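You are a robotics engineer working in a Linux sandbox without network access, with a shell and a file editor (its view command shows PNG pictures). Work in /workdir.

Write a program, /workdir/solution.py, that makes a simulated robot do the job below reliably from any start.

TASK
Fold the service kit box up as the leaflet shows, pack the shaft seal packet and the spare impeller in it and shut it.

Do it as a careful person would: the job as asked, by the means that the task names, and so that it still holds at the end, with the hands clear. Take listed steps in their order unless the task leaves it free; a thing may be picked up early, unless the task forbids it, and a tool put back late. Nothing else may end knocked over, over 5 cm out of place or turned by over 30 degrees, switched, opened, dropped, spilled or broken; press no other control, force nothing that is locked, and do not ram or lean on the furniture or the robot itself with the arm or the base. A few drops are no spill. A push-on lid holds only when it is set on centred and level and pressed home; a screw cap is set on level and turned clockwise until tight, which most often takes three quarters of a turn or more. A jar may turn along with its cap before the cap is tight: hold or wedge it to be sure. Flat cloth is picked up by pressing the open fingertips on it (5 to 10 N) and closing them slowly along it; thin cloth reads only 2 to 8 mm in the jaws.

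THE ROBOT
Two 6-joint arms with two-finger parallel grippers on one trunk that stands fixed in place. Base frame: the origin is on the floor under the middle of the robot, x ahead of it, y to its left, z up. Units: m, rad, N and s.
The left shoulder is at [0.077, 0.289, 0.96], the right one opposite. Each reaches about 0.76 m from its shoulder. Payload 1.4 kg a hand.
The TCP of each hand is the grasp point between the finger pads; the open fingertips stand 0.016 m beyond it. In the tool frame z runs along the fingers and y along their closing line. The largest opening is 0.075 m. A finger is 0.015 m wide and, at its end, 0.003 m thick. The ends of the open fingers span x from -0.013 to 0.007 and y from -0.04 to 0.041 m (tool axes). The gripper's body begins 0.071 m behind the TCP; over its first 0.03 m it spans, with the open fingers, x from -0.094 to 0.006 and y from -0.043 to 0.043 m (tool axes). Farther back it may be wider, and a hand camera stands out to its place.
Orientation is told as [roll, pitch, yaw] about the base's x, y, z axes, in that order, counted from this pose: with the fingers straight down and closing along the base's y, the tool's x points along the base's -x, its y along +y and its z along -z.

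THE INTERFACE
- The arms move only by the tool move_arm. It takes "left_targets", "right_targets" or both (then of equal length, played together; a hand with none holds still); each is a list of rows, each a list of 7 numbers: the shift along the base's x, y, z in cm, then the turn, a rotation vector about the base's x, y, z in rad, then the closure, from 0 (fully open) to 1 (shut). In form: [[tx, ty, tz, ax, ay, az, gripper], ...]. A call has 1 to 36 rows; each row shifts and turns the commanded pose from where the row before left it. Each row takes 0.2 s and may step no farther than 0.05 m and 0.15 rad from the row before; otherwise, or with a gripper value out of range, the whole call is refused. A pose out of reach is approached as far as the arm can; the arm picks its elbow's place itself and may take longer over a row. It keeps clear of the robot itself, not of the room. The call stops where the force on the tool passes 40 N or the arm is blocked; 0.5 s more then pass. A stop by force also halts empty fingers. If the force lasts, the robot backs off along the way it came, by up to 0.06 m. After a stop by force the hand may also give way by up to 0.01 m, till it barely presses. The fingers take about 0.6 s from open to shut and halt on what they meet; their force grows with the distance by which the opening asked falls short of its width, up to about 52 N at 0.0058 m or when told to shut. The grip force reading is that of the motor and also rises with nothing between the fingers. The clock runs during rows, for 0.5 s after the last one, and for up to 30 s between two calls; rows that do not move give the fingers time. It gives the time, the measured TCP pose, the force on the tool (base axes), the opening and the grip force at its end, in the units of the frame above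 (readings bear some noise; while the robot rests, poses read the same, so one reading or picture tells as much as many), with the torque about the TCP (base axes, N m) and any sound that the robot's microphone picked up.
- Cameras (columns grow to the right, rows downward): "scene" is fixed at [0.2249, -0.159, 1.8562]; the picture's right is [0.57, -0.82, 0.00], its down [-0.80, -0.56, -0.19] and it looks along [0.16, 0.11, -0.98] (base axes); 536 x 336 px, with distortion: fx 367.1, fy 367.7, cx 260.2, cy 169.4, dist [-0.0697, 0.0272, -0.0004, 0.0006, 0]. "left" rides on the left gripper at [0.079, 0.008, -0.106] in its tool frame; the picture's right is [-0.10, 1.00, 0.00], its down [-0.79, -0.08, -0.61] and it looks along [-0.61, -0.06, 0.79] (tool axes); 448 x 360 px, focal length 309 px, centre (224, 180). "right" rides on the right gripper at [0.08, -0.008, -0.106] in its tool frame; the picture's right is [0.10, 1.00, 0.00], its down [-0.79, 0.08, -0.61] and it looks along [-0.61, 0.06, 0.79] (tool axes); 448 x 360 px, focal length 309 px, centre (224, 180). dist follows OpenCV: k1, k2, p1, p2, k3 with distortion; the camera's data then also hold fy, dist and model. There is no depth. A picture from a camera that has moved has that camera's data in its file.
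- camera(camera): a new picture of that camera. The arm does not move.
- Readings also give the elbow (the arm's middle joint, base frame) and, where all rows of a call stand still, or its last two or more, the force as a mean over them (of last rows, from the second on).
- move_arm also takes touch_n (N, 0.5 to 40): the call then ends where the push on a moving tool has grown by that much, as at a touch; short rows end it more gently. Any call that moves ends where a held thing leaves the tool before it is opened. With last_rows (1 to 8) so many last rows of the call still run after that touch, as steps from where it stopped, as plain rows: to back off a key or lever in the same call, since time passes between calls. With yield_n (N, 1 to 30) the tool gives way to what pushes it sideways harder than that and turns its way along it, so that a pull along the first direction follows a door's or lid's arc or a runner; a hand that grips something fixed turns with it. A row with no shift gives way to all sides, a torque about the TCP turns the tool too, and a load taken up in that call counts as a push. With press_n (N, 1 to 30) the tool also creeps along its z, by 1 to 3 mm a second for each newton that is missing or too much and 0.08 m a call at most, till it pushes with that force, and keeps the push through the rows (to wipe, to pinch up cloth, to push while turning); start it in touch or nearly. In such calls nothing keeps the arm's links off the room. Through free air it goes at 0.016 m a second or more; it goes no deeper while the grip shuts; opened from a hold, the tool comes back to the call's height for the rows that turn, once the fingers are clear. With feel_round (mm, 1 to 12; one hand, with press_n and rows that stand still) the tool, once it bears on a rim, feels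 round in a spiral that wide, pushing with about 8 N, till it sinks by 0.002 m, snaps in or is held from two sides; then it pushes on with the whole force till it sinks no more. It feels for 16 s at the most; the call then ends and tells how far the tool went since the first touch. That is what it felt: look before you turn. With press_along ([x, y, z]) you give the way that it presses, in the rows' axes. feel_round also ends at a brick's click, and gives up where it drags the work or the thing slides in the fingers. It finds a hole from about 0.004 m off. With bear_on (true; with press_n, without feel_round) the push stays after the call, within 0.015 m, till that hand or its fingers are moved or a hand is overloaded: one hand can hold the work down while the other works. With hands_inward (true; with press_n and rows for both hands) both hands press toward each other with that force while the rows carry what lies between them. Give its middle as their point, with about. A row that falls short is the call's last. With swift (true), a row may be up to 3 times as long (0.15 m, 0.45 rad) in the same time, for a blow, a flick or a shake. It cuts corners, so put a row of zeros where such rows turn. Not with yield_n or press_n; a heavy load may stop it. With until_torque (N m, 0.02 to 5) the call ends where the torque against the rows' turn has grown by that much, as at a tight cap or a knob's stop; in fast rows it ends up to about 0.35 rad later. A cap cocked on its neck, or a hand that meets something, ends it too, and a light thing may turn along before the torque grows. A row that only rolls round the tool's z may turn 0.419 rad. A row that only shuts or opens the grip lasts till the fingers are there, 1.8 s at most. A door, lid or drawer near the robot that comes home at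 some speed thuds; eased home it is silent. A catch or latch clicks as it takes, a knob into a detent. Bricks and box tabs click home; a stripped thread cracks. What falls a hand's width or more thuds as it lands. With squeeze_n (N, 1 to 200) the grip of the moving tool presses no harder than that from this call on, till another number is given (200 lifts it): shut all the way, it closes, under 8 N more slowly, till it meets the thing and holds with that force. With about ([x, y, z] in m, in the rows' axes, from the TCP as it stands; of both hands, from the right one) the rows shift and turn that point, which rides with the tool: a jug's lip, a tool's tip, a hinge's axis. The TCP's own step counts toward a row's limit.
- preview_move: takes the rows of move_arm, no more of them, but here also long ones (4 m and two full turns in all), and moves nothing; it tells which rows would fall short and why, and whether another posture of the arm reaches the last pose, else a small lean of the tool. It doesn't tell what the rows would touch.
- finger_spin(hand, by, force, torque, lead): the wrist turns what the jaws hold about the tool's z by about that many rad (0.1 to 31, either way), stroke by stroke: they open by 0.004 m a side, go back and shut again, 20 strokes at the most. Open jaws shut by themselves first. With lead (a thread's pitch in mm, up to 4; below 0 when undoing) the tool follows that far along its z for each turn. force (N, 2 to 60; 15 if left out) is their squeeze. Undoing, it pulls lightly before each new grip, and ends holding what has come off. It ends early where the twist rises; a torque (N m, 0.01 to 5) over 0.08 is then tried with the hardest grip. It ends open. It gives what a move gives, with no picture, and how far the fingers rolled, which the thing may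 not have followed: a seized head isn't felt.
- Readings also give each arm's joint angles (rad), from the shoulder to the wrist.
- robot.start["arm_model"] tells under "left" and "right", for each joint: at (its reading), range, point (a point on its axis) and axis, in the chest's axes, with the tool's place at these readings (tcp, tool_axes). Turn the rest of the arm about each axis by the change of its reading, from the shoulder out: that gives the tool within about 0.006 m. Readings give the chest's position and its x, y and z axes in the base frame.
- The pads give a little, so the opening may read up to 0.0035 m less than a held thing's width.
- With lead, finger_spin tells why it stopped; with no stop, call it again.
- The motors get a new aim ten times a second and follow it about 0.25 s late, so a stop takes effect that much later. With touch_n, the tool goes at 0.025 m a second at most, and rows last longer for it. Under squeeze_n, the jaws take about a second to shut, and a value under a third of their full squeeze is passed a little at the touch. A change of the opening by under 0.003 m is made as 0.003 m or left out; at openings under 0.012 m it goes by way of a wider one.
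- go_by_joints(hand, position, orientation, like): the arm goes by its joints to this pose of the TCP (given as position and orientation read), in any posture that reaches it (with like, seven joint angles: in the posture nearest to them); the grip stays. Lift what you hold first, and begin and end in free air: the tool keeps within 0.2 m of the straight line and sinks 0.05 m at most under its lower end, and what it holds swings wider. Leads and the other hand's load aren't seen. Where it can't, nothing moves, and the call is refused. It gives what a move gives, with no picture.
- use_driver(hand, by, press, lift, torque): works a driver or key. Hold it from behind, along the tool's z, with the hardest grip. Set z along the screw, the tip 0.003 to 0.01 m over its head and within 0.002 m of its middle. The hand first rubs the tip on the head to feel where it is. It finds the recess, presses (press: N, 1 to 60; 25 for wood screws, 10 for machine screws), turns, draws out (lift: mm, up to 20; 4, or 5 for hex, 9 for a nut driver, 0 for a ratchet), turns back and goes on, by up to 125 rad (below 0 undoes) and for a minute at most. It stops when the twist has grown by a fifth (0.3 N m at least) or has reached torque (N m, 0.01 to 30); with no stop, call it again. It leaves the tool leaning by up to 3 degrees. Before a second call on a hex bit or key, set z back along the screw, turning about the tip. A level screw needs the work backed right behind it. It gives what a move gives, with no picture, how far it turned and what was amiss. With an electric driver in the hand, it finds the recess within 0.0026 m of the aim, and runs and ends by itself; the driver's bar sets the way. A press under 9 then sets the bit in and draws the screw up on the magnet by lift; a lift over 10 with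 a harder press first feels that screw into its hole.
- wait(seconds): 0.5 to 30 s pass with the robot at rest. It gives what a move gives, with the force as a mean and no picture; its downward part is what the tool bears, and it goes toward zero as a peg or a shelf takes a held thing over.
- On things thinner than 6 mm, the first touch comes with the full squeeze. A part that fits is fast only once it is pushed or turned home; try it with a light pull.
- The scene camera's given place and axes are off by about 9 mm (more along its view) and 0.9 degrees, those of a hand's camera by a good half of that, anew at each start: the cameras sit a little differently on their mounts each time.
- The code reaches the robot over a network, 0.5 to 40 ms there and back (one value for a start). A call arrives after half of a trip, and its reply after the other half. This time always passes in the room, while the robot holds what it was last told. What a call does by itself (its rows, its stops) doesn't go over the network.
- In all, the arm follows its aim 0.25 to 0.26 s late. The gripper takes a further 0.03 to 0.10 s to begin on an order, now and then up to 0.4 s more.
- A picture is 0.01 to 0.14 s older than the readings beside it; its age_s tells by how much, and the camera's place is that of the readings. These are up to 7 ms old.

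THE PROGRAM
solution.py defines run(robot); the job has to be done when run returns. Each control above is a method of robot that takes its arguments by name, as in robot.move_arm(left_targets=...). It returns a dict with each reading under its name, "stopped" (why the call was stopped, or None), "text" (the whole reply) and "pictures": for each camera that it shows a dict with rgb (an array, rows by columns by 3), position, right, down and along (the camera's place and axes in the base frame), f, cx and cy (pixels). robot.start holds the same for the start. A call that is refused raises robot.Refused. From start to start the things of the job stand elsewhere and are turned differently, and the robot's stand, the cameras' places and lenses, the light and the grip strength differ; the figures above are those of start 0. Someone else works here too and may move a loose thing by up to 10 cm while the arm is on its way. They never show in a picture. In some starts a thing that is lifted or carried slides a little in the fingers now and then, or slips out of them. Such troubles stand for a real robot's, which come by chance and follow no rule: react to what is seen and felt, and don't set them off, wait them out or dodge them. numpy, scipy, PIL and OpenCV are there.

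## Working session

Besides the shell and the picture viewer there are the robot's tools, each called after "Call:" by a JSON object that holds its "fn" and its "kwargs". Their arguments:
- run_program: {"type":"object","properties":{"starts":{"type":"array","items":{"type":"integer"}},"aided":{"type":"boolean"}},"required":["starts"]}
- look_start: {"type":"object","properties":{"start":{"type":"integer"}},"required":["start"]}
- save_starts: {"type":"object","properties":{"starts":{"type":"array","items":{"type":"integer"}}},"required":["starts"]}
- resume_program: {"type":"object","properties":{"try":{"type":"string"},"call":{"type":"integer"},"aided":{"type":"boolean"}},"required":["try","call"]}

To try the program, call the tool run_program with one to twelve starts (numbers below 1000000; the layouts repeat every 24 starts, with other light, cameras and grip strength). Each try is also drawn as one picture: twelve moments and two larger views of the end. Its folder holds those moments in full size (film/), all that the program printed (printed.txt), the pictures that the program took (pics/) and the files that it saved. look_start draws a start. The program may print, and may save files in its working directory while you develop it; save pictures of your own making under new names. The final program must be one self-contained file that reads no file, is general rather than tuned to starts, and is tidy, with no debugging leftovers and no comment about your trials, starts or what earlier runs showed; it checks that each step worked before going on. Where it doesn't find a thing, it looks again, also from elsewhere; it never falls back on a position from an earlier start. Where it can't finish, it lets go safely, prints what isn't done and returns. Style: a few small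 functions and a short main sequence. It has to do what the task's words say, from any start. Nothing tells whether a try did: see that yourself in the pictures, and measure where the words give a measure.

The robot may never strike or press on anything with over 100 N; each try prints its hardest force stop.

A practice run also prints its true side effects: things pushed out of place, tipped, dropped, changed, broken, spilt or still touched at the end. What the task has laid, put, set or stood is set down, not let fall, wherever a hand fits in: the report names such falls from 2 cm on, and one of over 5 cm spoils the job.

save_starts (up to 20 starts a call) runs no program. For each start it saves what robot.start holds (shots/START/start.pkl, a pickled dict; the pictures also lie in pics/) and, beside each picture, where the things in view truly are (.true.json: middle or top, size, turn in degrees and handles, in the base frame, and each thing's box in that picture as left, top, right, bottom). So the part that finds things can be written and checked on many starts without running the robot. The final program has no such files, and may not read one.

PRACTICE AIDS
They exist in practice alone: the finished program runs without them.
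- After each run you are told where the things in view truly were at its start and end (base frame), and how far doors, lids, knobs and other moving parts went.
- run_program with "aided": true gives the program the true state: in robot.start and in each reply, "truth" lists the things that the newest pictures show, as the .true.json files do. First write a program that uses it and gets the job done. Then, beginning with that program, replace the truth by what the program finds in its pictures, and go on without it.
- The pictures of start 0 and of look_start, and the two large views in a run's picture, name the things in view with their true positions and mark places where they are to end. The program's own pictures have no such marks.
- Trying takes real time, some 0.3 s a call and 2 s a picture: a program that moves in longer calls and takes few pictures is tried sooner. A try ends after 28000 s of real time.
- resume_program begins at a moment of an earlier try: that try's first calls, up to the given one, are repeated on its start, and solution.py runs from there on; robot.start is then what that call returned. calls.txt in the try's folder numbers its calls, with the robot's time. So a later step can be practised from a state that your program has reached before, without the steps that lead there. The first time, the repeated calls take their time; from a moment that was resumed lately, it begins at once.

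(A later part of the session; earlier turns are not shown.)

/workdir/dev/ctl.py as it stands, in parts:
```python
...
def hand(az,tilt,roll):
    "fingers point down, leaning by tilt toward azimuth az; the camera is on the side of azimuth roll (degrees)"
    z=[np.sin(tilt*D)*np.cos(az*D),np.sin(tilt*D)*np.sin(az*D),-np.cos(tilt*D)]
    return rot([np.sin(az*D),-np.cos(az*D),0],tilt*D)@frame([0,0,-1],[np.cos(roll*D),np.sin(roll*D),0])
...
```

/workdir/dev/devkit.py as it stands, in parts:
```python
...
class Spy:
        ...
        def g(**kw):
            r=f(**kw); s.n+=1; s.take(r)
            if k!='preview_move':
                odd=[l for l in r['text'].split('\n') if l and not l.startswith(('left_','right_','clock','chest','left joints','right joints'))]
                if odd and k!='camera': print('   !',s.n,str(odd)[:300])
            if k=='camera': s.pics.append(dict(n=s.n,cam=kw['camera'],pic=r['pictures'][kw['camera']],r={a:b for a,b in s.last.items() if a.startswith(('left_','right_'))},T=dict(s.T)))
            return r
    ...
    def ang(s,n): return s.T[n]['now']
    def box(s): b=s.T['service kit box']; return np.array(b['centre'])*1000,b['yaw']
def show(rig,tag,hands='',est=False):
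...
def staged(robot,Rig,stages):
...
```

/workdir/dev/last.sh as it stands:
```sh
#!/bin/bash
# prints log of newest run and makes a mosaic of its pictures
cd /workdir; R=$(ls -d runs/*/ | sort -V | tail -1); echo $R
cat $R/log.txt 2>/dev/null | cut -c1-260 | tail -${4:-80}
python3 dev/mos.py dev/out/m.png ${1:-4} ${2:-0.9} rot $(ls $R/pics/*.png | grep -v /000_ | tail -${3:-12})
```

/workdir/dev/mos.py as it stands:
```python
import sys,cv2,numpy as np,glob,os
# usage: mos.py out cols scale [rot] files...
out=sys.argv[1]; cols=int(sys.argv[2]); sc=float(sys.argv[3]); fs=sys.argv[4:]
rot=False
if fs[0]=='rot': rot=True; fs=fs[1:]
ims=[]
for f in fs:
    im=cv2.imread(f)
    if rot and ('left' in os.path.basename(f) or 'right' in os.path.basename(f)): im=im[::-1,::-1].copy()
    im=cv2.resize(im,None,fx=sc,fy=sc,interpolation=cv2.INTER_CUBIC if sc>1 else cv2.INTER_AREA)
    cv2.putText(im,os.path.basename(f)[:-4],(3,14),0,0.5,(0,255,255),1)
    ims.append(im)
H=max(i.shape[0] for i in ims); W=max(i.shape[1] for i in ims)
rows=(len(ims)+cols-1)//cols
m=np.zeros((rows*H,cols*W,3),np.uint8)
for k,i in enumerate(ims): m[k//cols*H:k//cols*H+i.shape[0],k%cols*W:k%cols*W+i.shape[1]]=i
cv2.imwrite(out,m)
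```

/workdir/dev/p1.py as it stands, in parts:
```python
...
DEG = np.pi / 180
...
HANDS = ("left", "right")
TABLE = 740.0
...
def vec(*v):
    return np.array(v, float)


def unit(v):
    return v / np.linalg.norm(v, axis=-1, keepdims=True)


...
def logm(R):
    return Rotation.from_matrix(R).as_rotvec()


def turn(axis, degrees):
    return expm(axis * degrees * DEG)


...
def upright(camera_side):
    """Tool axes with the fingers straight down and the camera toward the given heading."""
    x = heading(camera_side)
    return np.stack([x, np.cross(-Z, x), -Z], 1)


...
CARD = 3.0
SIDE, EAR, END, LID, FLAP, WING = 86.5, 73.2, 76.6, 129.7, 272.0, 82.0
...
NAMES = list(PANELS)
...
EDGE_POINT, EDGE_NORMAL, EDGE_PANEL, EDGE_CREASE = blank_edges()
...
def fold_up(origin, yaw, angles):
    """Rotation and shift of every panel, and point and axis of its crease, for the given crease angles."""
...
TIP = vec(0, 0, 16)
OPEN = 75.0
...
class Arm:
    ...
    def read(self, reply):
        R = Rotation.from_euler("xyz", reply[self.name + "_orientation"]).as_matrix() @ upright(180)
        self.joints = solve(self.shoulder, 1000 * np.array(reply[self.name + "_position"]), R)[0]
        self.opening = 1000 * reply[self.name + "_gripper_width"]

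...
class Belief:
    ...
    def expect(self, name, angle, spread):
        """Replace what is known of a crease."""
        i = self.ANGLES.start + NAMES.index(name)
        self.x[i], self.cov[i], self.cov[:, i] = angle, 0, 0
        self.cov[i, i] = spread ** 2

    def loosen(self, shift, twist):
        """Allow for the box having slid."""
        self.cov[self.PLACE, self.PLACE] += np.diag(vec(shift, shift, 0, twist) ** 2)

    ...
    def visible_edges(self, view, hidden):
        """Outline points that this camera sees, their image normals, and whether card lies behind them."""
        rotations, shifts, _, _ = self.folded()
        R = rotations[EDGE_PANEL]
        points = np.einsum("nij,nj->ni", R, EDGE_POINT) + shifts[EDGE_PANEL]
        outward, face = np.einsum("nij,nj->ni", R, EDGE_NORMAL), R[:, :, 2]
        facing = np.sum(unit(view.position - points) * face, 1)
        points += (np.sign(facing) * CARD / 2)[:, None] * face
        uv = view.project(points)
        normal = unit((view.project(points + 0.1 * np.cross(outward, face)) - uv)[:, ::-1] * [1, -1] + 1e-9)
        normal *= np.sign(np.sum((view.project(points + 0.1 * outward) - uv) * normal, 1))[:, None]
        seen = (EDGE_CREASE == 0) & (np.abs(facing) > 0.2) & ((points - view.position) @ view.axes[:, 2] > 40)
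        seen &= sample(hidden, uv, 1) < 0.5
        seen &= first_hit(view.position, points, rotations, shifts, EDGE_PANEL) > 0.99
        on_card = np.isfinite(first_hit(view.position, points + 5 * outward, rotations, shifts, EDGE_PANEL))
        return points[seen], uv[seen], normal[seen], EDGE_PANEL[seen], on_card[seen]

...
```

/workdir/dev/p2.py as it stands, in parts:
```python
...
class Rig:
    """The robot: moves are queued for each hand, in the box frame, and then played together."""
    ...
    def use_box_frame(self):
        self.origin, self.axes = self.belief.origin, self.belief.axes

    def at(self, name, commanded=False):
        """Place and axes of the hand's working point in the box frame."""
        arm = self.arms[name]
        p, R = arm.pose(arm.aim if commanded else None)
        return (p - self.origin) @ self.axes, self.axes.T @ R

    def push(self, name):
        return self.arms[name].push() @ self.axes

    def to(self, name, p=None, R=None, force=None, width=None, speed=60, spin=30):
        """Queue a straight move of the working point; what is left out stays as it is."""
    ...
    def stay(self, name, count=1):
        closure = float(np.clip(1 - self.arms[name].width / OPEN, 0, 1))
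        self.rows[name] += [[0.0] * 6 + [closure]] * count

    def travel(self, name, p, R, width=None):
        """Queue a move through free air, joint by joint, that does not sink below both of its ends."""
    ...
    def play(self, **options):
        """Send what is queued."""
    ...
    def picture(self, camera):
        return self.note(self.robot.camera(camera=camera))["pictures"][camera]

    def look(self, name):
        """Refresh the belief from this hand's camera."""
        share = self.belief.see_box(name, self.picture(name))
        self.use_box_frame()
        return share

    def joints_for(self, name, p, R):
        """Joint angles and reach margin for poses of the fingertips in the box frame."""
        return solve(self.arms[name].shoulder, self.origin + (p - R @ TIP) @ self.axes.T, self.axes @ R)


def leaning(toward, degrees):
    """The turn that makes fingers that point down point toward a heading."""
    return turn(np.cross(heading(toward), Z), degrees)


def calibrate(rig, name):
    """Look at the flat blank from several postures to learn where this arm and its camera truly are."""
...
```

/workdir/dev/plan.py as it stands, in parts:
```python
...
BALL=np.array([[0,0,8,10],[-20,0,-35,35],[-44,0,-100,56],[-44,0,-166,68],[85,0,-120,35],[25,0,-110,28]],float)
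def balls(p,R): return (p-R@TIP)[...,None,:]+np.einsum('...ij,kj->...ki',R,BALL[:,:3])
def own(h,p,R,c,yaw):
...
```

```bash
cd /workdir; cat > dev/p3.py <<'E'
from p2 import *
from itertools import product

# ---------------------------------------------------------------- choosing postures

BALLS = np.array([[0, 0, 8, 10], [-20, 0, -35, 35], [-44, 0, -100, 56], [-44, 0, -166, 68], [85, 0, -120, 35],
                  [25, 0, -110, 28]], float)
READY = {"left": vec(300, 330, 930), "right": vec(300, -330, 930)}


def other(name):
    return HANDS[name == "left"]


def balls(tips, axes):
    return tips[..., None, :] + np.einsum("...ij,kj->...ki", axes, BALLS[:, :3] - TIP)


def ease(rig, name, tips, axes):
    """How well an arm follows each path of fingertip poses: 1 or more is comfortable, below 0 impossible."""
    joints, margin = rig.joints_for(name, tips, axes)
    x, _, z = np.moveaxis(rig.origin + balls(tips, axes) @ rig.axes.T, -1, 0)
    trunk = np.hypot(np.maximum(x - 140, 0), np.maximum(np.abs(z - 843) - 53, 0)) - np.clip(BALLS[:, 3], 30, 58)
    worst = np.minimum(margin / 0.15, np.minimum(trunk.min(-1), z[..., 4] - TABLE - 45) / 20).min(-1)
    return np.minimum(worst, 1.5) - 0.1 * np.abs(joints[..., 5]).max(-1)


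def clearance(points, tips, axes):
    """Distance from a shut hand in each pose to the nearest of the points."""
    local = np.einsum("...ki,...ij->...kj", points - tips[..., None, :], axes)
    x, y, back = local[..., 0], np.abs(local[..., 1]), -local[..., 2]
    fingers = np.max([-back, x - 7, (-x - 6 - 1.1 * back) / 1.5, -x - 96, (y - 3 - 0.5 * back) / 1.1, y - 58], 0)
    return np.minimum(fingers, np.linalg.norm(local + TIP - BALLS[4, :3], axis=-1) - 35).min(-1)


def postures(leans, step):
    """Tool axes with the fingers leaning in all directions and the camera on all sides, and their lean."""
    choices = list(product(leans, range(0, 360, step), range(0, 360, step)))
    return np.array([leaning(toward, lean) @ upright(side) for lean, toward, side in choices]), np.array(choices)[:, 0]


HOLD_AXES, HOLD_LEAN = postures((12, 24, 36), 45)
PUSH_AXES, PUSH_LEAN = postures((8, 18, 28, 38), 30)


def share_out(rig, tips, axes, cost, places, card):
    """Pick the working hand and one of its paths, and where and how the other hand holds the card down."""
    hold_tips = np.repeat(places, len(HOLD_AXES), 0)[:, None]
    hold_axes = np.tile(HOLD_AXES, (len(places), 1, 1))[:, None]
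    room = np.minimum(clearance(card, hold_tips, hold_axes)[:, 0] / 8 - 1.5, 0) - np.tile(HOLD_LEAN, len(places)) / 120
    best = None
    for name in HANDS:
        work = ease(rig, name, tips, axes) - cost
        hold = ease(rig, other(name), np.concatenate([hold_tips, hold_tips + 70 * Z], 1), hold_axes[:, [0, 0]]) + room
        i, j = np.argsort(-work)[:30], np.argsort(-hold)[:150]
        a, b = balls(tips[i], axes[i]), balls(hold_tips[j, 0], hold_axes[j, 0])
        gap = np.linalg.norm(a[:, None, :, :, None] - b[None, :, None, None], axis=-1) - BALLS[:, 3:] - BALLS[:, 3]
        total = work[i, None] + hold[j] + np.minimum(gap.min((2, 3, 4)) / 20 - 1.5, 0)
        u, v = np.unravel_index(total.argmax(), total.shape)
        if best is None or total[u, v] > best[0]:
            best = total[u, v], name, i[u], hold_tips[j[v], 0], hold_axes[j[v], 0]
    return best


def panel_frame(rig, name, **angles):
    """Rotation and shift of a panel in the box frame, with some creases set to other angles."""
    values = [angles.get(n, rig.belief.angle(n)) for n in NAMES]
    rotations, shifts = fold_up(np.zeros(3), 0, values)[:2]
    return (rotations, shifts) if name is None else (rotations[NAMES.index(name)], shifts[NAMES.index(name)])


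def raised_card(rig, *states):
    """Outline points of the card that stand above the table, now and in the states to come."""
    points = []
    for angles in ({},) + states:
        rotations, shifts = panel_frame(rig, None, **angles)
        points.append((np.einsum("nij,nj->ni", rotations[EDGE_PANEL], EDGE_POINT) + shifts[EDGE_PANEL])[::3])
    points = np.concatenate(points)
    return np.r_[points[points[:, 2] > 12], [-1000 * Z]]


# ---------------------------------------------------------------- folding

def withdraw(rig, *names):
    """Lift the hands off and take them to their own sides."""
    for name in names:
        rig.arms[name].point = TIP
        rig.to(name, force=np.zeros(3))
        p = rig.at(name, commanded=True)[0]
        rig.to(name, p + max(0, 100 - p[2]) * Z, speed=100)
        rig.travel(name, (READY[name] - rig.origin) @ rig.axes, rig.axes.T @ leaning(0, 15) @ upright(180))
    rig.play()


def hold_down(rig, name, place, axes):
    rig.arms[name].point = TIP
    rig.travel(name, place + 100 * Z, axes, width=0)
    rig.to(name, place + 14 * Z, speed=100)
    rig.to(name, place + 1 * Z, speed=25)
    rig.to(name, force=-13 * Z)
    rig.play(squeeze_n=14)


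def edge_paths(crease, out, slides):
    """Postures for working on a flap from its free edge: the jaws close across its crease."""
    along = np.cross(out, Z)
    facing = np.arctan2(along[1], along[0]) / DEG
    choices = list(product(slides, (0, 180), range(-36, 37, 6)))
    return (np.array([crease + slide * np.abs(along) for slide, _, _ in choices]),
            np.array([turn(out, lean) @ upright(facing + side) for _, side, lean in choices]),
            np.array([abs(lean) / 60 + abs(slide) / 300 for slide, _, lean in choices]))


def pinch_poses(creases, axes, out, length, tilt):
    tips, turned = [], []
    for degrees in (-4, tilt):
        T = turn(np.cross(out, Z), degrees)
        tips.append(creases + (length - 66) * out + CARD * Z + T @ (OPEN / 2 * out))
        turned.append(T @ axes)
    return np.stack([tips[0] + 70 * Z] + tips, 1), np.stack([turned[0]] + turned, 1)


def lift_edge(rig, name, crease, axes, out, length, tilt):
    """Pin the card inside a crease with one finger, squeeze the flap's edge with the other, and tilt the hand."""
    arm, along = rig.arms[name], np.cross(out, Z)
    inner = -np.sign(out @ axes[:, 1])
    corner = 6 * abs(axes[2, 0])
    pin = crease + (length - 66) * out + (CARD + corner) * Z
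    arm.point = TIP + inner * OPEN / 2 * Y
    rig.to(name, pin + 12 * Z, turn(along, -4) @ axes)
    rig.to(name, pin, speed=25)
    rig.to(name, force=-20 * Z)
    rig.play()
    arm.point = TIP + inner * 33 * Y
    rig.to(name, pin, width=0)
    rig.stay(name, 5)
    rig.play(squeeze_n=14)
    rig.debug("pinched", name)
    arm.point = TIP + inner * arm.opening / 2 * Y
    rig.to(name, R=turn(along, tilt) @ axes, spin=20)
    rig.stay(name, 15)
    rig.play()
    rig.debug("tilted", name)
    rig.to(name, force=np.zeros(3))
    arm.point = TIP + inner * OPEN / 2 * Y
    rig.to(name, pin + 6 * Z + 3 * out, width=OPEN)
    rig.stay(name, 3)
    rig.to(name, R=axes)
    rig.play()
    rig.debug("opened", name)


def hook_point(out, length, angle):
    """Where the tip of an upright finger bears on a flap that stands at this angle, from its crease."""
    c, s = np.cos(angle * DEG), np.sin(angle * DEG)
    if angle < 90:
        return (length * c + CARD / 2) * out + max(5, length * s - 12) * Z
    return ((length - 12) * c + CARD / 2 * s) * out + ((length - 13.5) * s + CARD / 2 * (1 - c)) * Z


def fold_flap(rig, panel, crease, out, length, slides, places, over):
    creases, axes, cost = edge_paths(crease, out, slides)
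    tips, turned = pinch_poses(creases, axes, out, length, 35)
    sweep = np.array([hook_point(out, length, a) - OPEN / 2 * out for a in (20, 90, over)])
    tips, turned = np.concatenate([tips, creases[:, None] + sweep], 1), np.concatenate([turned, np.stack([axes] * 3, 1)], 1)
    score, name, i, place, hold = share_out(rig, tips, turned, cost, places, raised_card(rig, {panel: over}))
    crease, axes, arm = creases[i], axes[i], rig.arms[name]
    print(panel, score, name, crease, axes[:, 2] * 10, axes[:, 0] * 10, place, hold[:, 2] * 10)
    arm.point = TIP
    rig.travel(name, tips[i, 0] + 30 * Z - 30 * out, turned[i, 0], width=OPEN)
    rig.stay(name)
    rig.play()
    print(rig.look(name))
    hold_down(rig, other(name), place, hold)
    lift_edge(rig, name, crease, axes, out, length, 35)
    arm.point = TIP + np.sign(out @ axes[:, 1]) * OPEN / 2 * Y
    corner = 6 * abs(axes[2, 0]) * Z
    for angle in np.linspace(18, over, 14):
        normal = np.cos(angle * DEG) * Z - np.sin(angle * DEG) * out
        rig.to(name, crease + corner + hook_point(out, length, angle), force=(1 + angle / 70) * (normal if angle > 90 else -out), speed=30)
        if 40 < angle < 50: rig.play(); rig.debug("swept", name)
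    rig.stay(name, 50)
    rig.play()
    rig.debug("over", name)
    for angle in np.linspace(over, 0.45 * over, 7):
        rig.to(name, crease + corner + hook_point(out, length, angle), force=np.zeros(3))
    withdraw(rig, name)
    withdraw(rig, other(name))


BASE_PLACES = np.array([[x, y, CARD] for x in (-40, 0, 40) for y in (-50, 0, 50)])
LID_PLACES = np.array([[x, y, CARD] for x in (-40, 0, 40) for y in (145, 190, 235)])


def fold_side(rig, m):
    fold_flap(rig, "side" + "+-"[m < 0], m * SIDE * X, m * X, 53.5, (-45, 0, 45), BASE_PLACES, 138)


def fold_ear(rig, m, n, over=135):
    panel = ("front" if n < 0 else "back") + " ear" + "+-"[m < 0]

    def contact(angle):
        R, t = panel_frame(rig, panel, **{panel: angle})
        return R @ vec(m * 120, n * (EAR + 40), 0) + t, R[:, 2]

    path = np.array([contact(a)[0] - 8 * contact(a)[1] for a in (-15, -15, 45, 90, over)])
    path[0, 2] += 60
    tips, axes = np.broadcast_to(path, (len(PUSH_AXES), 5, 3)), np.stack([PUSH_AXES] * 5, 1)
    score, name, i, place, hold = share_out(rig, tips, axes, PUSH_LEAN / 50, BASE_PLACES, raised_card(rig, {panel: 90}, {panel: over}))
    axes, arm = PUSH_AXES[i], rig.arms[name]
    print(panel, score, name, axes[:, 2] * 10, axes[:, 0] * 10, place, hold[:, 2] * 10)
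    rise = np.arange(0, 30, 2.0)[:, None]
    surface = np.concatenate([vec(x, y, 0) + rise * vec(-1.1 * (x < 0), np.sign(y) * 0.35, -1) for x in (-6, 6) for y in (-3, 3)]) @ axes.T
    surface = surface[surface[:, 2] < 18]

    def tip(angle):
        point, normal = contact(angle)
        return point - normal * (surface @ normal).max(), normal

    arm.point = TIP
    rig.travel(name, tip(-20)[0] + 70 * Z, axes, width=OPEN)
    rig.stay(name)
    rig.play()
    print(rig.look(name))
    hold_down(rig, other(name), place, hold)
    rig.to(name, tip(-20)[0] + 40 * Z, width=0)
    rig.stay(name, 5)
    rig.to(name, tip(-20)[0])
    for angle in np.linspace(-5, over, 15):
        rig.to(name, tip(angle)[0], force=0.8 * tip(angle)[1], speed=40)
    rig.stay(name, 45)
    rig.play()
    rig.debug("over", name)
    for angle in np.linspace(over, 50, 7):
        rig.to(name, tip(angle)[0], force=np.zeros(3))
    withdraw(rig, name)
    withdraw(rig, other(name))
E
cat > solution.py <<'E'
import sys; sys.path.insert(0,'/workdir/dev')
from p3 import *
from devkit import *
def dbg(g,tag,h=''): show(g,tag,h[:1])
Rig.debug=dbg
def truebox(g):
    c,yaw=g.robot.box(); g.belief.x[:2]=c[:2]; g.belief.x[3]=yaw; g.use_box_frame()
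def trueang(g):
    g.picture('scene')
    for n in NAMES[1:]:
        if n in g.robot.T and abs(g.robot.ang(n)-g.belief.angle(n))>1.5: g.belief.expect(n,g.robot.ang(n),2)
    g.belief.loosen(2,0.5)
def calib(g):
    truebox(g); withdraw(g,*HANDS)
    for h in HANDS: calibrate(g,h); withdraw(g,h)
def pusher(g,h,p,lean):
    d=(g.origin+g.axes@p-g.arms[h].shoulder)@g.axes; az=np.arctan2(d[1],d[0])/DEG
    return leaning(az,lean)@upright(az+180)
def drag(g):
    P={'left':vec(0,150,3),'right':vec(-40,-120,3)}
    d=(vec(430,70,0)-g.origin*[1,1,0])@g.axes; dy=18-g.belief.x[3]; T=turn(Z,dy)
    for h,p in P.items(): g.travel(h,p+60*Z,pusher(g,h,p,25),width=0)
    g.play()
    for h,p in P.items(): g.to(h,p+10*Z); g.to(h,p,speed=25); g.to(h,force=-9*Z); g.stay(h)
    g.play(); show(g,'down','lr'); p0={h:g.at(h)[0] for h in P}
    n=12
    for k in range(1,n+1):
        for h,p in P.items():
            q=turn(Z,dy*k/n)@p+d*k/n
            g.to(h,q,force=-9*Z+3.2*unit(q-g.at(h,True)[0])*(k<n),speed=200)
    g.play(); show(g,'dragged','lr'); p1={h:g.at(h)[0] for h in P}
    for h in P: g.to(h,force=0*Z); g.to(h,g.at(h,True)[0]+90*Z,speed=100,width=75); g.stay(h)
    g.play()
    u,v=p0['left']-p0['right'],p1['left']-p1['right']; an=(np.arctan2(v[1],v[0])-np.arctan2(u[1],u[0]))/DEG
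    g.belief.x[:2]+=(g.axes@(p1['left']-turn(Z,an)@p0['left']))[:2]; g.belief.x[3]+=an; g.belief.loosen(6,3); show(g,'guess','',1); print(g.look('right'),g.look('left'))
    withdraw(g,*HANDS)
def side1(g): fold_side(g,1); trueang(g)
def side2(g): fold_side(g,-1); trueang(g)
def ear1(g): fold_ear(g,1,-1); trueang(g)
def ear2(g): fold_ear(g,-1,-1); trueang(g)
def run(robot): staged(robot,Rig,[calib,drag,side1,side2,ear1,ear2])
E
rm dev/ck/*
```

```text
(no output)
```

Call:
{"fn": "run_program", "kwargs": {"starts": [21], "aided": true}}

```text
start 21: the program ran to its end; ended at 224 s after 74 calls; force stops 0; side effects: kit box is still touched; picture: runs/030_start21/film.png
truly, at the start (base frame, m): service kit box middle [0.501, 0.055, 0.741], turned 19.0 degrees; shaft seal packet middle [0.767, -0.179, 0.749], turned -83.0 degrees; service kit box inside top [0.5, 0.056, 0.743], turned 19.0 degrees; spare impeller middle [0.632, -0.221, 0.748], turned -42.0 degrees; service kit box lid flap middle [0.407, 0.334, 0.741], turned to 0.0 degrees (shut 90.0, open 0.0); service kit box left front ear middle [0.426, -0.079, 0.741], turned to -0.0 degrees (shut 90.0, open 0.0); service kit box lid middle [0.436, 0.245, 0.741], turned to 0.0 degrees (shut 90.0, open 0.0); service kit box left side middle [0.393, 0.018, 0.741], turned to -0.0 degrees (shut 90.0, open 0.0); service kit box left lid wing middle [0.339, 0.216, 0.741], turned to 0.0 degrees (shut 90.0, open 0.0); service kit box right lid wing middle [0.532, 0.281, 0.741], turned to 0.0 degrees (shut 90.0, open 0.0); service kit box inner wall middle [0.552, -0.1, 0.741], turned to -0.0 degrees (shut 90.0, open 0.0); service kit box wall top middle [0.543, -0.072, 0.741], turned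 to -0.0 degrees (shut 90.0, open 0.0); service kit box front wall middle [0.534, -0.043, 0.741], turned to -0.0 degrees (shut 90.0, open 0.0); service kit box left back ear middle [0.361, 0.116, 0.741], turned to 0.0 degrees (shut 90.0, open 0.0); service kit box back wall middle [0.468, 0.152, 0.741], turned to -0.0 degrees (shut 90.0, open 0.0); service kit box right back ear middle [0.575, 0.188, 0.741], turned to 0.0 degrees (shut 90.0, open 0.0)
truly, at the end (base frame, m): service kit box middle [0.449, 0.079, 0.741], turned 18.0 degrees; shaft seal packet middle [0.767, -0.179, 0.749], turned -83.0 degrees; service kit box inside top [0.448, 0.081, 0.743], turned 18.0 degrees; spare impeller middle [0.632, -0.221, 0.748], turned -42.0 degrees; service kit box left front ear middle [0.373, -0.053, 0.746], turned to 0.5 degrees (shut 90.0, open 0.0); service kit box right side middle [0.557, 0.113, 0.742], turned to 0.1 degrees (shut 90.0, open 0.0); service kit box left side middle [0.341, 0.045, 0.746], turned to 10.2 degrees (shut 90.0, open 0.0); service kit box front wall middle [0.48, -0.019, 0.742], turned to 0.1 degrees (shut 90.0, open 0.0); service kit box back wall middle [0.417, 0.177, 0.741], turned to 0.0 degrees (shut 90.0, open 0.0); service kit box right front ear middle [0.588, 0.016, 0.742], turned to 0.0 degrees (shut 90.0, open 0.0); service kit box wall top middle [0.489, -0.048, 0.742], turned to 0.5 degrees (shut 90.0, open 0.0); service kit box inner wall middle [0.498, -0.076, 0.742], turned to -0.0 degrees (shut 90.0, open 0.0); service kit box left back ear middle [0.31, 0.142, 0.746], turned to 0.1 degrees (shut 90.0, open 0.0); service kit box lid middle [0.388, 0.271, 0.742], turned to -0.0 degrees (shut 90.0, open 0.0); service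 kit box right lid wing middle [0.484, 0.305, 0.742], turned to 0.2 degrees (shut 90.0, open 0.0); service kit box left lid wing middle [0.289, 0.243, 0.742], turned to 0.3 degrees (shut 90.0, open 0.0)
truly, parts that move: service kit box lid flap turns from 90 (shut) to 0 (open) degrees: 0 at the start, 0 to 0 on the way, 0 at the end; service kit box left front ear turns from 90 (shut) to 0 (open) degrees: -0 at the start, -0 to 0.5 on the way, 0.5 at the end; service kit box lid turns from 90 (shut) to 0 (open) degrees: 0 at the start, -0.1 to 0.1 on the way, -0 at the end; service kit box left side turns from 90 (shut) to 0 (open) degrees: -0 at the start, -0 to 38.2 on the way, 10.2 at the end; service kit box left lid wing turns from 90 (shut) to 0 (open) degrees: 0 at the start, 0 to 0.3 on the way, 0.3 at the end; service kit box right lid wing turns from 90 (shut) to 0 (open) degrees: 0 at the start, 0 to 0.2 on the way, 0.2 at the end; service kit box inner wall turns from 90 (shut) to 0 (open) degrees: -0 at the start, -0 to -0 on the way, -0 at the end; service kit box wall top turns from 90 (shut) to 0 (open) degrees: -0 at the start, -0 to 0.6 on the way, 0.5 at the end
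```

```bash
cd /workdir; dev/last.sh
```

```text
runs/030_start21/
left 0.9871794871794872
left 0.8064516129032258
left 1.0
left 0.9578947368421052
left 0.9532710280373832
right 0.9358974358974359
right 0.9818181818181818
right 0.9548872180451128
right 0.90625
right 0.8673469387755102
[24 41s] == calib box[501  55 741] 19 t0  | est[505.9  41.7 741.6  17.2] 
[26 47s] down l:[ -2.6 150.6   4. ] P[  0.8   0.  -11.1] w0.0 g41.1 r:[ -40.5 -120.     3.5] P[  1.1   0.3 -10.9] w0.0 g45.5 box[501  55 742] 19 t0 
[27 50s] dragged l:[-59.  192.9   4.9] P[-1.8  1.7 -5.5] w0.0 g41.7 r:[-90.3 -80.2   5.4] P[-1.6  1.6 -7.8] w0.0 g45.2 box[446  73 742] 19 t0 
[28 52s] guess box[445  75 742] 18 t0  | est[443.1  66.7 741.6  18.7] 
0.9716981132075472 0.7545454545454545
[32 57s] == drag box[445  75 742] 18 t0  | est[448.   63.1 742.4  17.3] 
side+ 2.2468677246992708 left [86.5 45.   0. ] [ 0.  -3.1 -9.5] [ 0.   9.5 -3.1] [-40. -50.   3.] [ 1.5  1.5 -9.8]
0.978494623655914
[37 72s] pinched l:[77.4 47.   1.7] P[ -0.2   0.6 -18.1] w60.3 g8.6 box[445  76 741] 18 t0 
[38 78s] tilted l:[ 55.4  48.8 -13.5] P[ -0.6   2.6 -15.9] w0.0 g23.1 box[445  76 741] 18 t0 
[39 82s] opened l:[75.6 44.7 11.6] P[-0.1  0.4  1.2] w75.0 g0.1 box[445  76 741] 18 t0 
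[40 84s] swept l:[113.5  48.1  21.7] P[-0.8  0.   1.3] w75.0 g0.1 box[445  76 741] 18 t0 
[42 99s] over l:[34.2 52.9 17.4] P[-0.   0.1  0.3] w75.0 g0.1 box[445  76 741] 18 t0 
[46 111s] == side1 box[445  76 741] 18 t0  | est[448.4  63.1 742.4  17.1] 
side- 2.239761674670409 left [-86.5  45.    0. ] [ 0.  -3.1 -9.5] [ 0.   9.5 -3.1] [ 40. -50.   3.] [ 2.9  2.9 -9.1]
0.9795918367346939
[51 127s] pinched l:[-81.5  49.9   3.5] P[  1.4  -0.  -21.1] w60.1 g6.0 box[445  76 741] 19 t0 
[52 132s] tilted l:[-81.3  48.4   1.5] P[  0.7   0.7 -18.5] w48.4 g13.7 box[445  76 741] 19 t0 s-=38
[53 137s] opened l:[-76.8  44.5  11.5] P[-0.2  0.2  0.8] w75.0 g0.0 box[445  76 741] 19 t0 s-=17
[54 139s] swept l:[-129.    45.9   26.1] P[2.4 0.4 2.6] w75.0 g0.0 box[446  77 742] 18 t0 s-=30
[56 154s] over l:[-44.   44.9  27.6] P[0.1 0.1 0.4] w75.0 g0.1 box[447  79 741] 16 t0 s-=18
[60 166s] == side2 box[447  79 741] 16 t0 s-=18 | est[449.   62.  742.2  17.1] s-=18
front ear+ 2.101464713832689 right [ 4.1  2.3 -8.8] [-0.5  9.7  2.3] [-40.  50.   3.] [ 2.1  0.  -9.8]
0.8
[66 195s] over r:[120.5 -46.2  32.6] P[ 1.   0.7 -1. ] w0.0 g24.6 box[448  80 741] 17 t0 s-=18
[70 208s] == ear1 box[448  80 741] 17 t0 s-=18 | est[449.3  64.2 742.1  17.2] s-=18
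front ear- 2.7218903941953747 right [ 1.2 -0.7 -9.9] [-8.6 -5.  -0.7] [40.  0.  3.] [-0.  -2.1 -9.8]
0.5818181818181818
   ! 74 ['right hand out of reach, approached as far as the arm can: row 35 (row 35: the arm would meet the other arm; short by 0.005 m and 0.0 rad)']
Traceback (most recent call last):
  File "/workdir/dev/devkit.py", line 52, in staged
    f(rig); spy.take(spy.wait(seconds=0.5)); show(rig,'== '+f.__name__,est=True)
    ~^^^^^
  File "solution.py", line 40, in ear2
    def ear2(g): fold_ear(g,-1,-1); trueang(g)
                 ~~~~~~~~^^^^^^^^^
  File "/workdir/dev/p3.py", line 232, in fold_ear
    rig.play()
    ~~~~~~~~^^
  File "/workdir/dev/p2.py", line 74, in play
    raise Stuck("a move was cut short: " + str(reply["stopped"] or reply["text"][:300]))
p1.Stuck: a move was cut short: clock: 223.9
left_position: [0.4847, 0.0897, 0.7574]
left_orientation: [-0.11, -0.122, -0.513]
left_contact_force: [-0.6, 0.1, 14.8]
left_ft_torque: [0.04, -0.05, -0.03]
left_gripper_width: 0.0008
left_grasp_force: 0.0
left_joint angles: [0.426, 1.077, 0.0, 1.075, 0.876, 1.45, -0.087]
left_elbow: [0

[74 224s] failed l:[38.2 -0.5  2.4] P[ -0.1   0.7 -12.5] w0.8 g0.0 r:[-104.9  -62.4   50.8] P[ 0.1 -0.  -0.7] w0.0 g13.4 box[449  79 741] 18 t0 s-=10 | est[450.4  66.4 742.2  17. ] s-=19
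```

```bash
cd /workdir; rm dev/ck/*side* dev/ck/*ear*; python3 - <<'E'
s=open('solution.py').read()
s=s[:s.index('def run(')]+'''
def ptest(g):
    name='left'; arm=g.arms[name]
    for m in(1,-1):
      out=m*X; along=np.cross(out,Z); crease=vec(m*86.5,45,0); panel='side'+'+-'[m<0]
      g.travel(name,crease+100*Z-10*out,turn(X,-18)@upright(90),width=75); g.stay(name); g.play(); print(g.look(name))
      hold_down(g,'right',vec(-m*30,-60,3),leaning(45,25)@upright(200))
      for lean,t0,mid,press,sq,ins in((18,-4,0,20,14,12),(18,-3,1,18,14,12),(18,-5,1,18,14,12),(18,-5,1,14,10,12),(18,-5,1,25,20,12),(18,-5,1,18,14,5),(8,-5,1,18,14,12),(30,-5,1,18,14,12)):
        axes=turn(X,-lean)@upright(90); inner=-np.sign(out@axes[:,1]); corner=6*abs(axes[2,0])
        pin=crease-ins*out+(3+corner)*Z; span=53.5+ins
        arm.point=TIP+inner*37.5*Y*(1-mid); p=pin+mid*(span/2*out-1.5*Z)
        g.to(name,p+14*Z,turn(along,t0)@axes,width=75); g.stay(name,2); g.to(name,p,speed=25); g.to(name,force=-press*Z); g.play()
        tl=lambda: logm(g.at(name)[1]@axes.T)@along/DEG
        o=[f'{m} {lean,t0,mid,press,sq,ins} t{tl():.1f} z{g.at(name)[0][2]-p[2]:.1f}']
        if not mid: arm.point=TIP+inner*33*Y
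        g.to(name,p,width=0); g.stay(name,5); g.play(squeeze_n=sq)
        arm.point=TIP+inner*arm.opening/2*Y; o.append(f'w{arm.opening:.1f} x{(g.at(name)[0]-crease)@out:.1f} t{tl():.1f}')
        q=g.at(name)[0]; q[2]=pin[2]
        for t in(0,5,10,10):
            g.to(name,q,R=turn(along,t)@axes,spin=20); g.stay(name,10 if t==10 else 1); g.play(); o.append(f'| t{tl():.1f} a{g.robot.ang(panel):.1f} w{arm.opening:.1f}')
        print(*o)
        g.to(name,R=turn(along,0)@axes,force=0*Z); g.to(name,q+12*Z,width=75); g.stay(name,2); g.play()
      withdraw(g,name); withdraw(g,'right')
def run(robot): staged(robot,Rig,[calib,drag,ptest])
'''
open('solution.py','w').write(s)
E
```

```text
(no output)
```

Call:
{"fn": "resume_program", "kwargs": {"try": "030_start21", "call": 32, "aided": true}}

```text
start 21: the program ran to its end; ended at 352 s after 123 calls; force stops 0; side effects: none; picture: runs/031_start21/film.png
truly, at the start (base frame, m): service kit box middle [0.501, 0.055, 0.741], turned 19.0 degrees; shaft seal packet middle [0.767, -0.179, 0.749], turned -83.0 degrees; service kit box inside top [0.5, 0.056, 0.743], turned 19.0 degrees; spare impeller middle [0.632, -0.221, 0.748], turned -42.0 degrees; service kit box lid flap middle [0.407, 0.334, 0.741], turned to 0.0 degrees (shut 90.0, open 0.0); service kit box left front ear middle [0.426, -0.079, 0.741], turned to -0.0 degrees (shut 90.0, open 0.0); service kit box lid middle [0.436, 0.245, 0.741], turned to 0.0 degrees (shut 90.0, open 0.0); service kit box left side middle [0.393, 0.018, 0.741], turned to -0.0 degrees (shut 90.0, open 0.0); service kit box left lid wing middle [0.339, 0.216, 0.741], turned to 0.0 degrees (shut 90.0, open 0.0); service kit box right lid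 wing middle [0.532, 0.281, 0.741], turned to 0.0 degrees (shut 90.0, open 0.0); service kit box inner wall middle [0.552, -0.1, 0.741], turned to -0.0 degrees (shut 90.0, open 0.0); service kit box wall top middle [0.543, -0.072, 0.741], turned to -0.0 degrees (shut 90.0, open 0.0); service kit box front wall middle [0.534, -0.043, 0.741], turned to -0.0 degrees (shut 90.0, open 0.0); service kit box left back ear middle [0.361, 0.116, 0.741], turned to 0.0 degrees (shut 90.0, open 0.0); service kit box back wall middle [0.468, 0.152, 0.741], turned to -0.0 degrees (shut 90.0, open 0.0); service kit box right back ear middle [0.575, 0.188, 0.741], turned to 0.0 degrees (shut 90.0, open 0.0)
truly, at the end (base frame, m): service kit box middle [0.443, 0.079, 0.741], turned 19.0 degrees; shaft seal packet middle [0.767, -0.179, 0.749], turned -83.0 degrees; service kit box inside top [0.442, 0.08, 0.743], turned 19.0 degrees; spare impeller middle [0.632, -0.221, 0.748], turned -42.0 degrees; service kit box lid flap middle [0.347, 0.357, 0.741], turned to 0.0 degrees (shut 90.0, open 0.0); service kit box left lid wing middle [0.28, 0.239, 0.742], turned to 0.3 degrees (shut 90.0, open 0.0); service kit box lid middle [0.377, 0.269, 0.742], turned to -0.1 degrees (shut 90.0, open 0.0); service kit box right lid wing middle [0.473, 0.305, 0.742], turned to 0.2 degrees (shut 90.0, open 0.0); service kit box left back ear middle [0.303, 0.139, 0.742], turned to 0.4 degrees (shut 90.0, open 0.0); service kit box back wall middle [0.409, 0.176, 0.742], turned to 0.0 degrees (shut 90.0, open 0.0); service kit box right back ear middle [0.516, 0.213, 0.742], turned to 0.1 degrees (shut 90.0, open 0.0); service kit box left front ear middle [0.369, -0.055, 0.742], turned to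 0.1 degrees (shut 90.0, open 0.0); service kit box left side middle [0.336, 0.042, 0.742], turned to 0.0 degrees (shut 90.0, open 0.0); service kit box inner wall middle [0.496, -0.075, 0.742], turned to -0.0 degrees (shut 90.0, open 0.0); service kit box wall top middle [0.486, -0.047, 0.742], turned to 0.4 degrees (shut 90.0, open 0.0); service kit box right side middle [0.55, 0.116, 0.742], turned to 0.1 degrees (shut 90.0, open 0.0)
truly, parts that move: service kit box lid flap turns from 90 (shut) to 0 (open) degrees: 0 at the start, 0 to 0 on the way, 0 at the end; service kit box left front ear turns from 90 (shut) to 0 (open) degrees: -0 at the start, -0 to 0.1 on the way, 0.1 at the end; service kit box lid turns from 90 (shut) to 0 (open) degrees: 0 at the start, -0.1 to 0.1 on the way, -0.1 at the end; service kit box left side turns from 90 (shut) to 0 (open) degrees: -0 at the start, -0 to 12.1 on the way, 0 at the end; service kit box left lid wing turns from 90 (shut) to 0 (open) degrees: 0 at the start, 0 to 0.3 on the way, 0.3 at the end; service kit box right lid wing turns from 90 (shut) to 0 (open) degrees: 0 at the start, 0 to 0.2 on the way, 0.2 at the end; service kit box inner wall turns from 90 (shut) to 0 (open) degrees: -0 at the start, -0 to -0 on the way, -0 at the end; service kit box wall top turns from 90 (shut) to 0 (open) degrees: -0 at the start, -0 to 0.6 on the way, 0.4 at the end
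```

```bash
cd /workdir; dev/last.sh
```

```text
runs/031_start21/
resume (np.float64(0.00040000000000001146), '/workdir/dev/ck/030_start21_drag.key')
0.9772727272727273
1 (18, -4, 0, 20, 14, 12) t-2.9 z-2.6 w59.9 x-6.1 t-2.4 | t-0.1 a2.9 w59.8 | t4.7 a8.4 w58.2 | t10.6 a13.5 w50.4 | t10.6 a13.5 w50.4
1 (18, -3, 1, 18, 14, 12) t-3.0 z-2.9 w60.1 x-8.4 t-2.9 | t0.3 a3.2 w58.4 | t5.1 a8.9 w58.2 | t9.7 a0.0 w26.7 | t7.7 a0.0 w0.0
1 (18, -5, 1, 18, 14, 12) t-4.9 z-1.3 w51.0 x1.5 t-3.4 | t0.2 a3.1 w47.7 | t5.2 a7.7 w47.7 | t7.4 a0.0 w7.5 | t6.8 a0.0 w0.0
1 (18, -5, 1, 14, 10, 12) t-4.8 z-0.8 w52.3 x0.9 t-3.4 | t0.1 a3.1 w50.3 | t5.0 a8.0 w50.2 | t10.2 a12.1 w47.8 | t10.3 a12.1 w47.8
1 (18, -5, 1, 25, 20, 12) t-5.4 z-2.8 w51.2 x0.0 t-3.7 | t0.4 a3.6 w47.8 | t5.0 a8.4 w47.2 | t9.7 a13.2 w47.2 | t9.7 a13.2 w47.2
1 (18, -5, 1, 18, 14, 5) t-5.3 z-1.3 w47.7 x6.0 t-3.5 | t-0.0 a2.8 w45.0 | t3.9 a0.0 w27.8 | t7.0 a0.0 w0.0 | t7.0 a0.0 w0.0
1 (8, -5, 1, 18, 14, 12) t-4.7 z-1.8 w57.5 x-3.7 t-3.3 | t0.6 a4.1 w52.6 | t5.7 a9.2 w48.8 | t10.5 a13.9 w48.8 | t10.5 a13.9 w48.6
1 (30, -5, 1, 18, 14, 12) t-4.5 z-1.5 w53.6 x-1.7 t-3.3 | t0.8 a3.6 w51.0 | t5.7 a8.8 w50.6 | t10.0 a13.3 w50.4 | t10.0 a13.3 w50.4
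0.8901098901098901
-1 (18, -4, 0, 20, 14, 12) t-1.1 z-1.7 w55.6 x-1.3 t-1.4 | t-0.1 a1.4 w54.3 | t4.7 a6.5 w54.3 | t9.4 a11.6 w52.6 | t9.4 a11.6 w52.6
-1 (18, -3, 1, 18, 14, 12) t-2.2 z1.4 w54.2 x-2.8 t-2.1 | t0.2 a1.8 w52.6 | t4.8 a6.7 w52.6 | t10.0 a12.1 w51.0 | t10.0 a12.1 w51.0
-1 (18, -5, 1, 18, 14, 12) t-4.1 z2.5 w51.0 x4.0 t-2.5 | t0.1 a1.8 w46.0 | t4.8 a6.4 w46.0 | t9.4 a10.0 w46.0 | t7.4 a0.0 w10.7
-1 (18, -5, 1, 14, 10, 12) t-4.7 z3.1 w52.6 x2.4 t-2.7 | t0.1 a1.9 w46.7 | t4.8 a6.7 w46.5 | t7.6 a0.0 w9.0 | t6.9 a0.0 w0.0
-1 (18, -5, 1, 25, 20, 12) t-3.2 z-2.5 w53.6 x5.9 t-1.9 | t0.2 a1.4 w47.5 | t4.4 a5.5 w47.1 | t9.2 a10.5 w47.1 | t9.2 a10.5 w47.1
-1 (18, -5, 1, 18, 14, 5) t-4.1 z2.5 w50.1 x7.9 t-2.7 | t-0.5 a0.5 w44.1 | t3.8 a0.0 w27.6 | t6.3 a0.0 w0.0 | t6.3 a0.0 w0.0
-1 (8, -5, 1, 18, 14, 12) t-4.4 z3.0 w49.3 x6.4 t-2.4 | t-0.3 a1.4 w45.0 | t4.2 a5.9 w45.0 | t9.3 a10.6 w44.9 | t9.3 a10.6 w44.9
-1 (30, -5, 1, 18, 14, 12) t-2.6 z-1.3 w51.2 x4.9 t-2.0 | t-0.3 a1.3 w51.1 | t4.4 a6.2 w51.0 | t9.4 a11.5 w50.1 | t9.4 a11.5 w50.1
[155 352s] == ptest box[443  79 741] 19 t0  | est[448.1  62.9 741.7  17.1] 
```

```bash
cd /workdir; rm -f dev/ck/*ptest*; python3 - <<'E'
s=open('solution.py').read()
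s=s[:s.index('def ptest(')]+'''
def ptest(g):
    name='left'; arm=g.arms[name]
    for m in(1,-1):
      out=m*X; along=np.cross(out,Z); crease=vec(m*86.5,45,0); panel='side'+'+-'[m<0]
      g.travel(name,crease+100*Z-10*out,turn(X,-18)@upright(90),width=75); g.stay(name); g.play(); print(g.look(name))
      hold_down(g,'right',vec(-m*30,-60,3),leaning(45,25)@upright(200))
      for lean,t0,down,F,top in((18,-8,4,7,12),(18,-8,4,4,12),(18,-8,2,7,12),(18,-8,7,10,12),(18,-15,4,7,12),(8,-8,4,7,12),(30,-8,4,7,12),(18,-5,4,7,12),(18,-8,4,7,60)):
        axes=turn(along,t0)@turn(X,-lean)@upright(90); outer=np.sign(out@axes[:,1]); corner=6*abs(axes[2,0])
        arm.point=TIP+outer*37.5*Y; E=lambda a: crease+53.5*(np.cos(a*DEG)*out+np.sin(a*DEG)*Z)+corner*Z
        g.to(name,E(0)+8*out+16*Z,axes,width=75); g.stay(name,2); g.to(name,E(0)+8*out,speed=25); g.to(name,force=-down*Z); g.to(name,E(0),force=-down*Z-0.8*down*out,speed=20); g.to(name,force=-down*Z-F*out-0.5*down*out); g.stay(name); g.play()
        st=lambda: f'| {g.at(name)[0]-crease} P{g.push(name)} a{g.robot.ang(panel):.1f}'
        o=[f'{m} {lean,t0,down,F}',st()]
        g.to(name,force=-F*out)
        for a in range(6,top+1,6):
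            r=np.cos(a*DEG)*out+np.sin(a*DEG)*Z; n=np.cos(a*DEG)*Z-np.sin(a*DEG)*out
            g.to(name,E(a),force=-F*r+min(1.5,a/15)*n,speed=20); g.stay(name); g.play(); o.append(st() if top<20 else f'{a}:{g.robot.ang(panel):.0f}')
        print(*o)
        g.to(name,force=0*Z); g.to(name,E(0)+8*out+16*Z); g.play()
      withdraw(g,name); withdraw(g,'right')
def run(robot): staged(robot,Rig,[calib,drag,ptest])
'''
open('solution.py','w').write(s)
E
```

```text
(no output)
```

Call:
{"fn": "resume_program", "kwargs": {"try": "030_start21", "call": 32, "aided": true}}

```text
start 21: the program ran to its end; ended at 98 s after 19 calls; force stops 0; side effects: kit box is still touched; picture: runs/032_start21/film.png
truly, at the start (base frame, m): service kit box middle [0.501, 0.055, 0.741], turned 19.0 degrees; shaft seal packet middle [0.767, -0.179, 0.749], turned -83.0 degrees; service kit box inside top [0.5, 0.056, 0.743], turned 19.0 degrees; spare impeller middle [0.632, -0.221, 0.748], turned -42.0 degrees; service kit box lid flap middle [0.407, 0.334, 0.741], turned to 0.0 degrees (shut 90.0, open 0.0); service kit box left front ear middle [0.426, -0.079, 0.741], turned to -0.0 degrees (shut 90.0, open 0.0); service kit box lid middle [0.436, 0.245, 0.741], turned to 0.0 degrees (shut 90.0, open 0.0); service kit box left side middle [0.393, 0.018, 0.741], turned to -0.0 degrees (shut 90.0, open 0.0); service kit box left lid wing middle [0.339, 0.216, 0.741], turned to 0.0 degrees (shut 90.0, open 0.0); service kit box right lid wing middle [0.532, 0.281, 0.741], turned to 0.0 degrees (shut 90.0, open 0.0); service kit box inner wall middle [0.552, -0.1, 0.741], turned to -0.0 degrees (shut 90.0, open 0.0); service kit box wall top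 middle [0.543, -0.072, 0.741], turned to -0.0 degrees (shut 90.0, open 0.0); service kit box front wall middle [0.534, -0.043, 0.741], turned to -0.0 degrees (shut 90.0, open 0.0); service kit box left back ear middle [0.361, 0.116, 0.741], turned to 0.0 degrees (shut 90.0, open 0.0); service kit box back wall middle [0.468, 0.152, 0.741], turned to -0.0 degrees (shut 90.0, open 0.0); service kit box right back ear middle [0.575, 0.188, 0.741], turned to 0.0 degrees (shut 90.0, open 0.0)
truly, at the end (base frame, m): service kit box middle [0.414, 0.076, 0.741], turned 34.0 degrees; shaft seal packet middle [0.767, -0.179, 0.749], turned -83.0 degrees; service kit box inside top [0.413, 0.077, 0.743], turned 34.0 degrees; spare impeller middle [0.632, -0.221, 0.748], turned -42.0 degrees; service kit box right side middle [0.508, 0.139, 0.741], turned to -0.0 degrees (shut 90.0, open 0.0); service kit box front wall middle [0.471, -0.01, 0.742], turned to 0.1 degrees (shut 90.0, open 0.0); service kit box wall top middle [0.488, -0.035, 0.742], turned to 0.6 degrees (shut 90.0, open 0.0); service kit box left front ear middle [0.377, -0.072, 0.742], turned to 0.1 degrees (shut 90.0, open 0.0); service kit box inner wall middle [0.504, -0.059, 0.742], turned to -0.0 degrees (shut 90.0, open 0.0); service kit box right front ear middle [0.565, 0.053, 0.742], turned to 0.3 degrees (shut 90.0, open 0.0); service kit box left side middle [0.32, 0.013, 0.742], turned to 0.2 degrees (shut 90.0, open 0.0); service kit box right back ear middle [0.451, 0.224, 0.742], turned to 0.4 degrees (shut 90.0, open 0.0); service kit box back wall middle [0.357, 0.162, 0.742], turned to -0.0 degrees (shut 90.0, open 0.0); service kit box left back ear middle [0.263, 0.099, 0.742], turned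 to 0.0 degrees (shut 90.0, open 0.0); service kit box right lid wing middle [0.386, 0.303, 0.742], turned to 0.2 degrees (shut 90.0, open 0.0); service kit box lid middle [0.302, 0.243, 0.742], turned to -0.0 degrees (shut 90.0, open 0.0)
truly, parts that move: service kit box lid flap turns from 90 (shut) to 0 (open) degrees: 0 at the start, 0 to 0 on the way, 0 at the end; service kit box left front ear turns from 90 (shut) to 0 (open) degrees: -0 at the start, -0 to 0.1 on the way, 0.1 at the end; service kit box lid turns from 90 (shut) to 0 (open) degrees: 0 at the start, 0 to 0 on the way, -0 at the end; service kit box left side turns from 90 (shut) to 0 (open) degrees: -0 at the start, -0 to 0.2 on the way, 0.2 at the end; service kit box left lid wing turns from 90 (shut) to 0 (open) degrees: 0 at the start, 0 to 0.3 on the way, 0.3 at the end; service kit box right lid wing turns from 90 (shut) to 0 (open) degrees: 0 at the start, 0 to 0.2 on the way, 0.2 at the end; service kit box inner wall turns from 90 (shut) to 0 (open) degrees: -0 at the start, -0 to -0 on the way, -0 at the end; service kit box wall top turns from 90 (shut) to 0 (open) degrees: -0 at the start, -0 to 0.6 on the way, 0.6 at the end
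```

```bash
cd /workdir; dev/last.sh
```

```text
runs/032_start21/
resume (np.float64(0.00040000000000001146), '/workdir/dev/ck/030_start21_drag.key')
0.9772727272727273
1 (18, -8, 4, 7) | [47.2 -1.3  1.3] P[-8.6  0.4 -3.1] a0.0 | [40.6  6.7  1.7] P[-6.1 -0.6  1.2] a0.1 | [-0.9  6.9  5.7] P[-1.  -0.1 -0.1] a-0.0
1 (18, -8, 4, 4) | [42.7 -2.5  1.1] P[-5.   0.6 -3.5] a-0.0 | [31.3  0.4  2.5] P[-2.   0.5  2. ] a-0.0 | [20.7  3.6  5.1] P[-0.6  0.   0.9] a-0.0
1 (18, -8, 2, 7) | [28.7 -1.3  2. ] P[-5.1  0.4 -2.7] a-0.0 | [28.3  1.7  3.3] P[-4.4  0.2  0.3] a-0.0 | [-0.5  5.   5.3] P[-1.   0.2 -0.2] a-0.0
1 (18, -8, 7, 10) | [14.4  5.2  1.1] P[-9.6  0.1 -9. ] a-0.1 | [16.3  5.6  1.9] P[-5.9 -0.2 -0.7] a-0.0 | [14.6  7.1  2.6] P[-6.  -0.3 -0.3] a-0.0
Traceback (most recent call last):
  File "/workdir/dev/devkit.py", line 52, in staged
    f(rig); spy.take(spy.wait(seconds=0.5)); show(rig,'== '+f.__name__,est=True)
    ~^^^^^
  File "solution.py", line 52, in ptest
    g.to(name,E(0)+8*out+16*Z,axes,width=75); g.stay(name,2); g.to(name,E(0)+8*out,speed=25); g.to(name,force=-down*Z); g.to(name,E(0),force=-down*Z-0.8*down*out,speed=20); g.to(name,force=-down*Z-F*out-0.5*down*out); g.stay(name); g.play()
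    ~~~~^^^^^^^^^^^^^^^^^^^^^^^^^^^^^^^^^^^^
  File "/workdir/dev/p2.py", line 39, in to
    self.rows[name].append(arm.row(
                           ~~~~~~~^
  File "/workdir/dev/p1.py", line 289, in row
    raise Stuck(f"a pose is out of the {self.name} arm's reach")
p1.Stuck: a pose is out of the left arm's reach

[51 98s] failed l:[144.8  39.9  20.6] P[-7.   5.6 23.8] w75.0 g0.0 r:[-38.9 -60.7   2.1] P[  1.4   0.9 -14.7] w0.3 g1.5 box[414  76 741] 34 t0  | est[448.3  63.  742.4  17.1] 
```

```bash
cd /workdir; rm -f dev/ck/*ptest*; python3 - <<'E'
s=open('solution.py').read()
s=s[:s.index('def ptest(')]+'''
def ptest(g):
    name='left'; arm=g.arms[name]
    for m in(1,-1):
      out=m*X; along=np.cross(out,Z); crease=vec(m*86.5,45,0); panel='side'+'+-'[m<0]
      g.travel(name,crease+100*Z-10*out,turn(X,-18)@upright(90),width=75); g.stay(name); g.play(); print(g.look(name))
      hold_down(g,'right',vec(-m*30,-60,3),leaning(45,25)@upright(200))
      for (press,sq,w),lean in product(((18,200,65),(26,9,0),(20,7,0),(26,12,0)),(8,18,30)):
        axes=turn(X,-lean)@upright(90); inner=-np.sign(out@axes[:,1]); corner=6*abs(axes[2,0])
        pin=crease-17*out+(3+corner)*Z
        arm.point=TIP+inner*37.5*Y; p=pin
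        g.to(name,p+14*Z,turn(along,-4)@axes,width=75); g.stay(name,2); g.to(name,p,speed=25); g.to(name,force=-press*Z); g.play()
        tl=lambda: logm(g.at(name)[1]@axes.T)@along/DEG
        o=[f'{m} {press,sq,w,lean} t{tl():.1f} z{g.at(name)[0][2]-p[2]:.1f}']
        arm.point=TIP+inner*(32.5 if w else 35)*Y
        g.to(name,p+5*out*(w>0),width=w); g.stay(name,5); g.play(squeeze_n=sq)
        arm.point=TIP+inner*arm.opening/2*Y; gf=lambda: g.robot.last[name+'_grasp_force']; o.append(f'w{arm.opening:.1f} g{gf()} x{(g.at(name)[0]-crease)@out:.1f} t{tl():.1f}')
        q=g.at(name)[0]; q[2]=pin[2]
        for t in(0,5,10):
            g.to(name,q,R=turn(along,t)@axes,spin=20); g.stay(name,10 if t==10 else 1); g.play(); o.append(f'| t{tl():.1f} a{g.robot.ang(panel):.1f} w{arm.opening:.1f} g{gf()}')
        print(*o)
        g.to(name,R=turn(along,0)@axes,force=0*Z); g.to(name,q+12*Z,width=75); g.stay(name,2); g.play()
      withdraw(g,name); withdraw(g,'right')
def run(robot): staged(robot,Rig,[calib,drag,ptest])
'''
open('solution.py','w').write(s)
E
```

```text
(no output)
```

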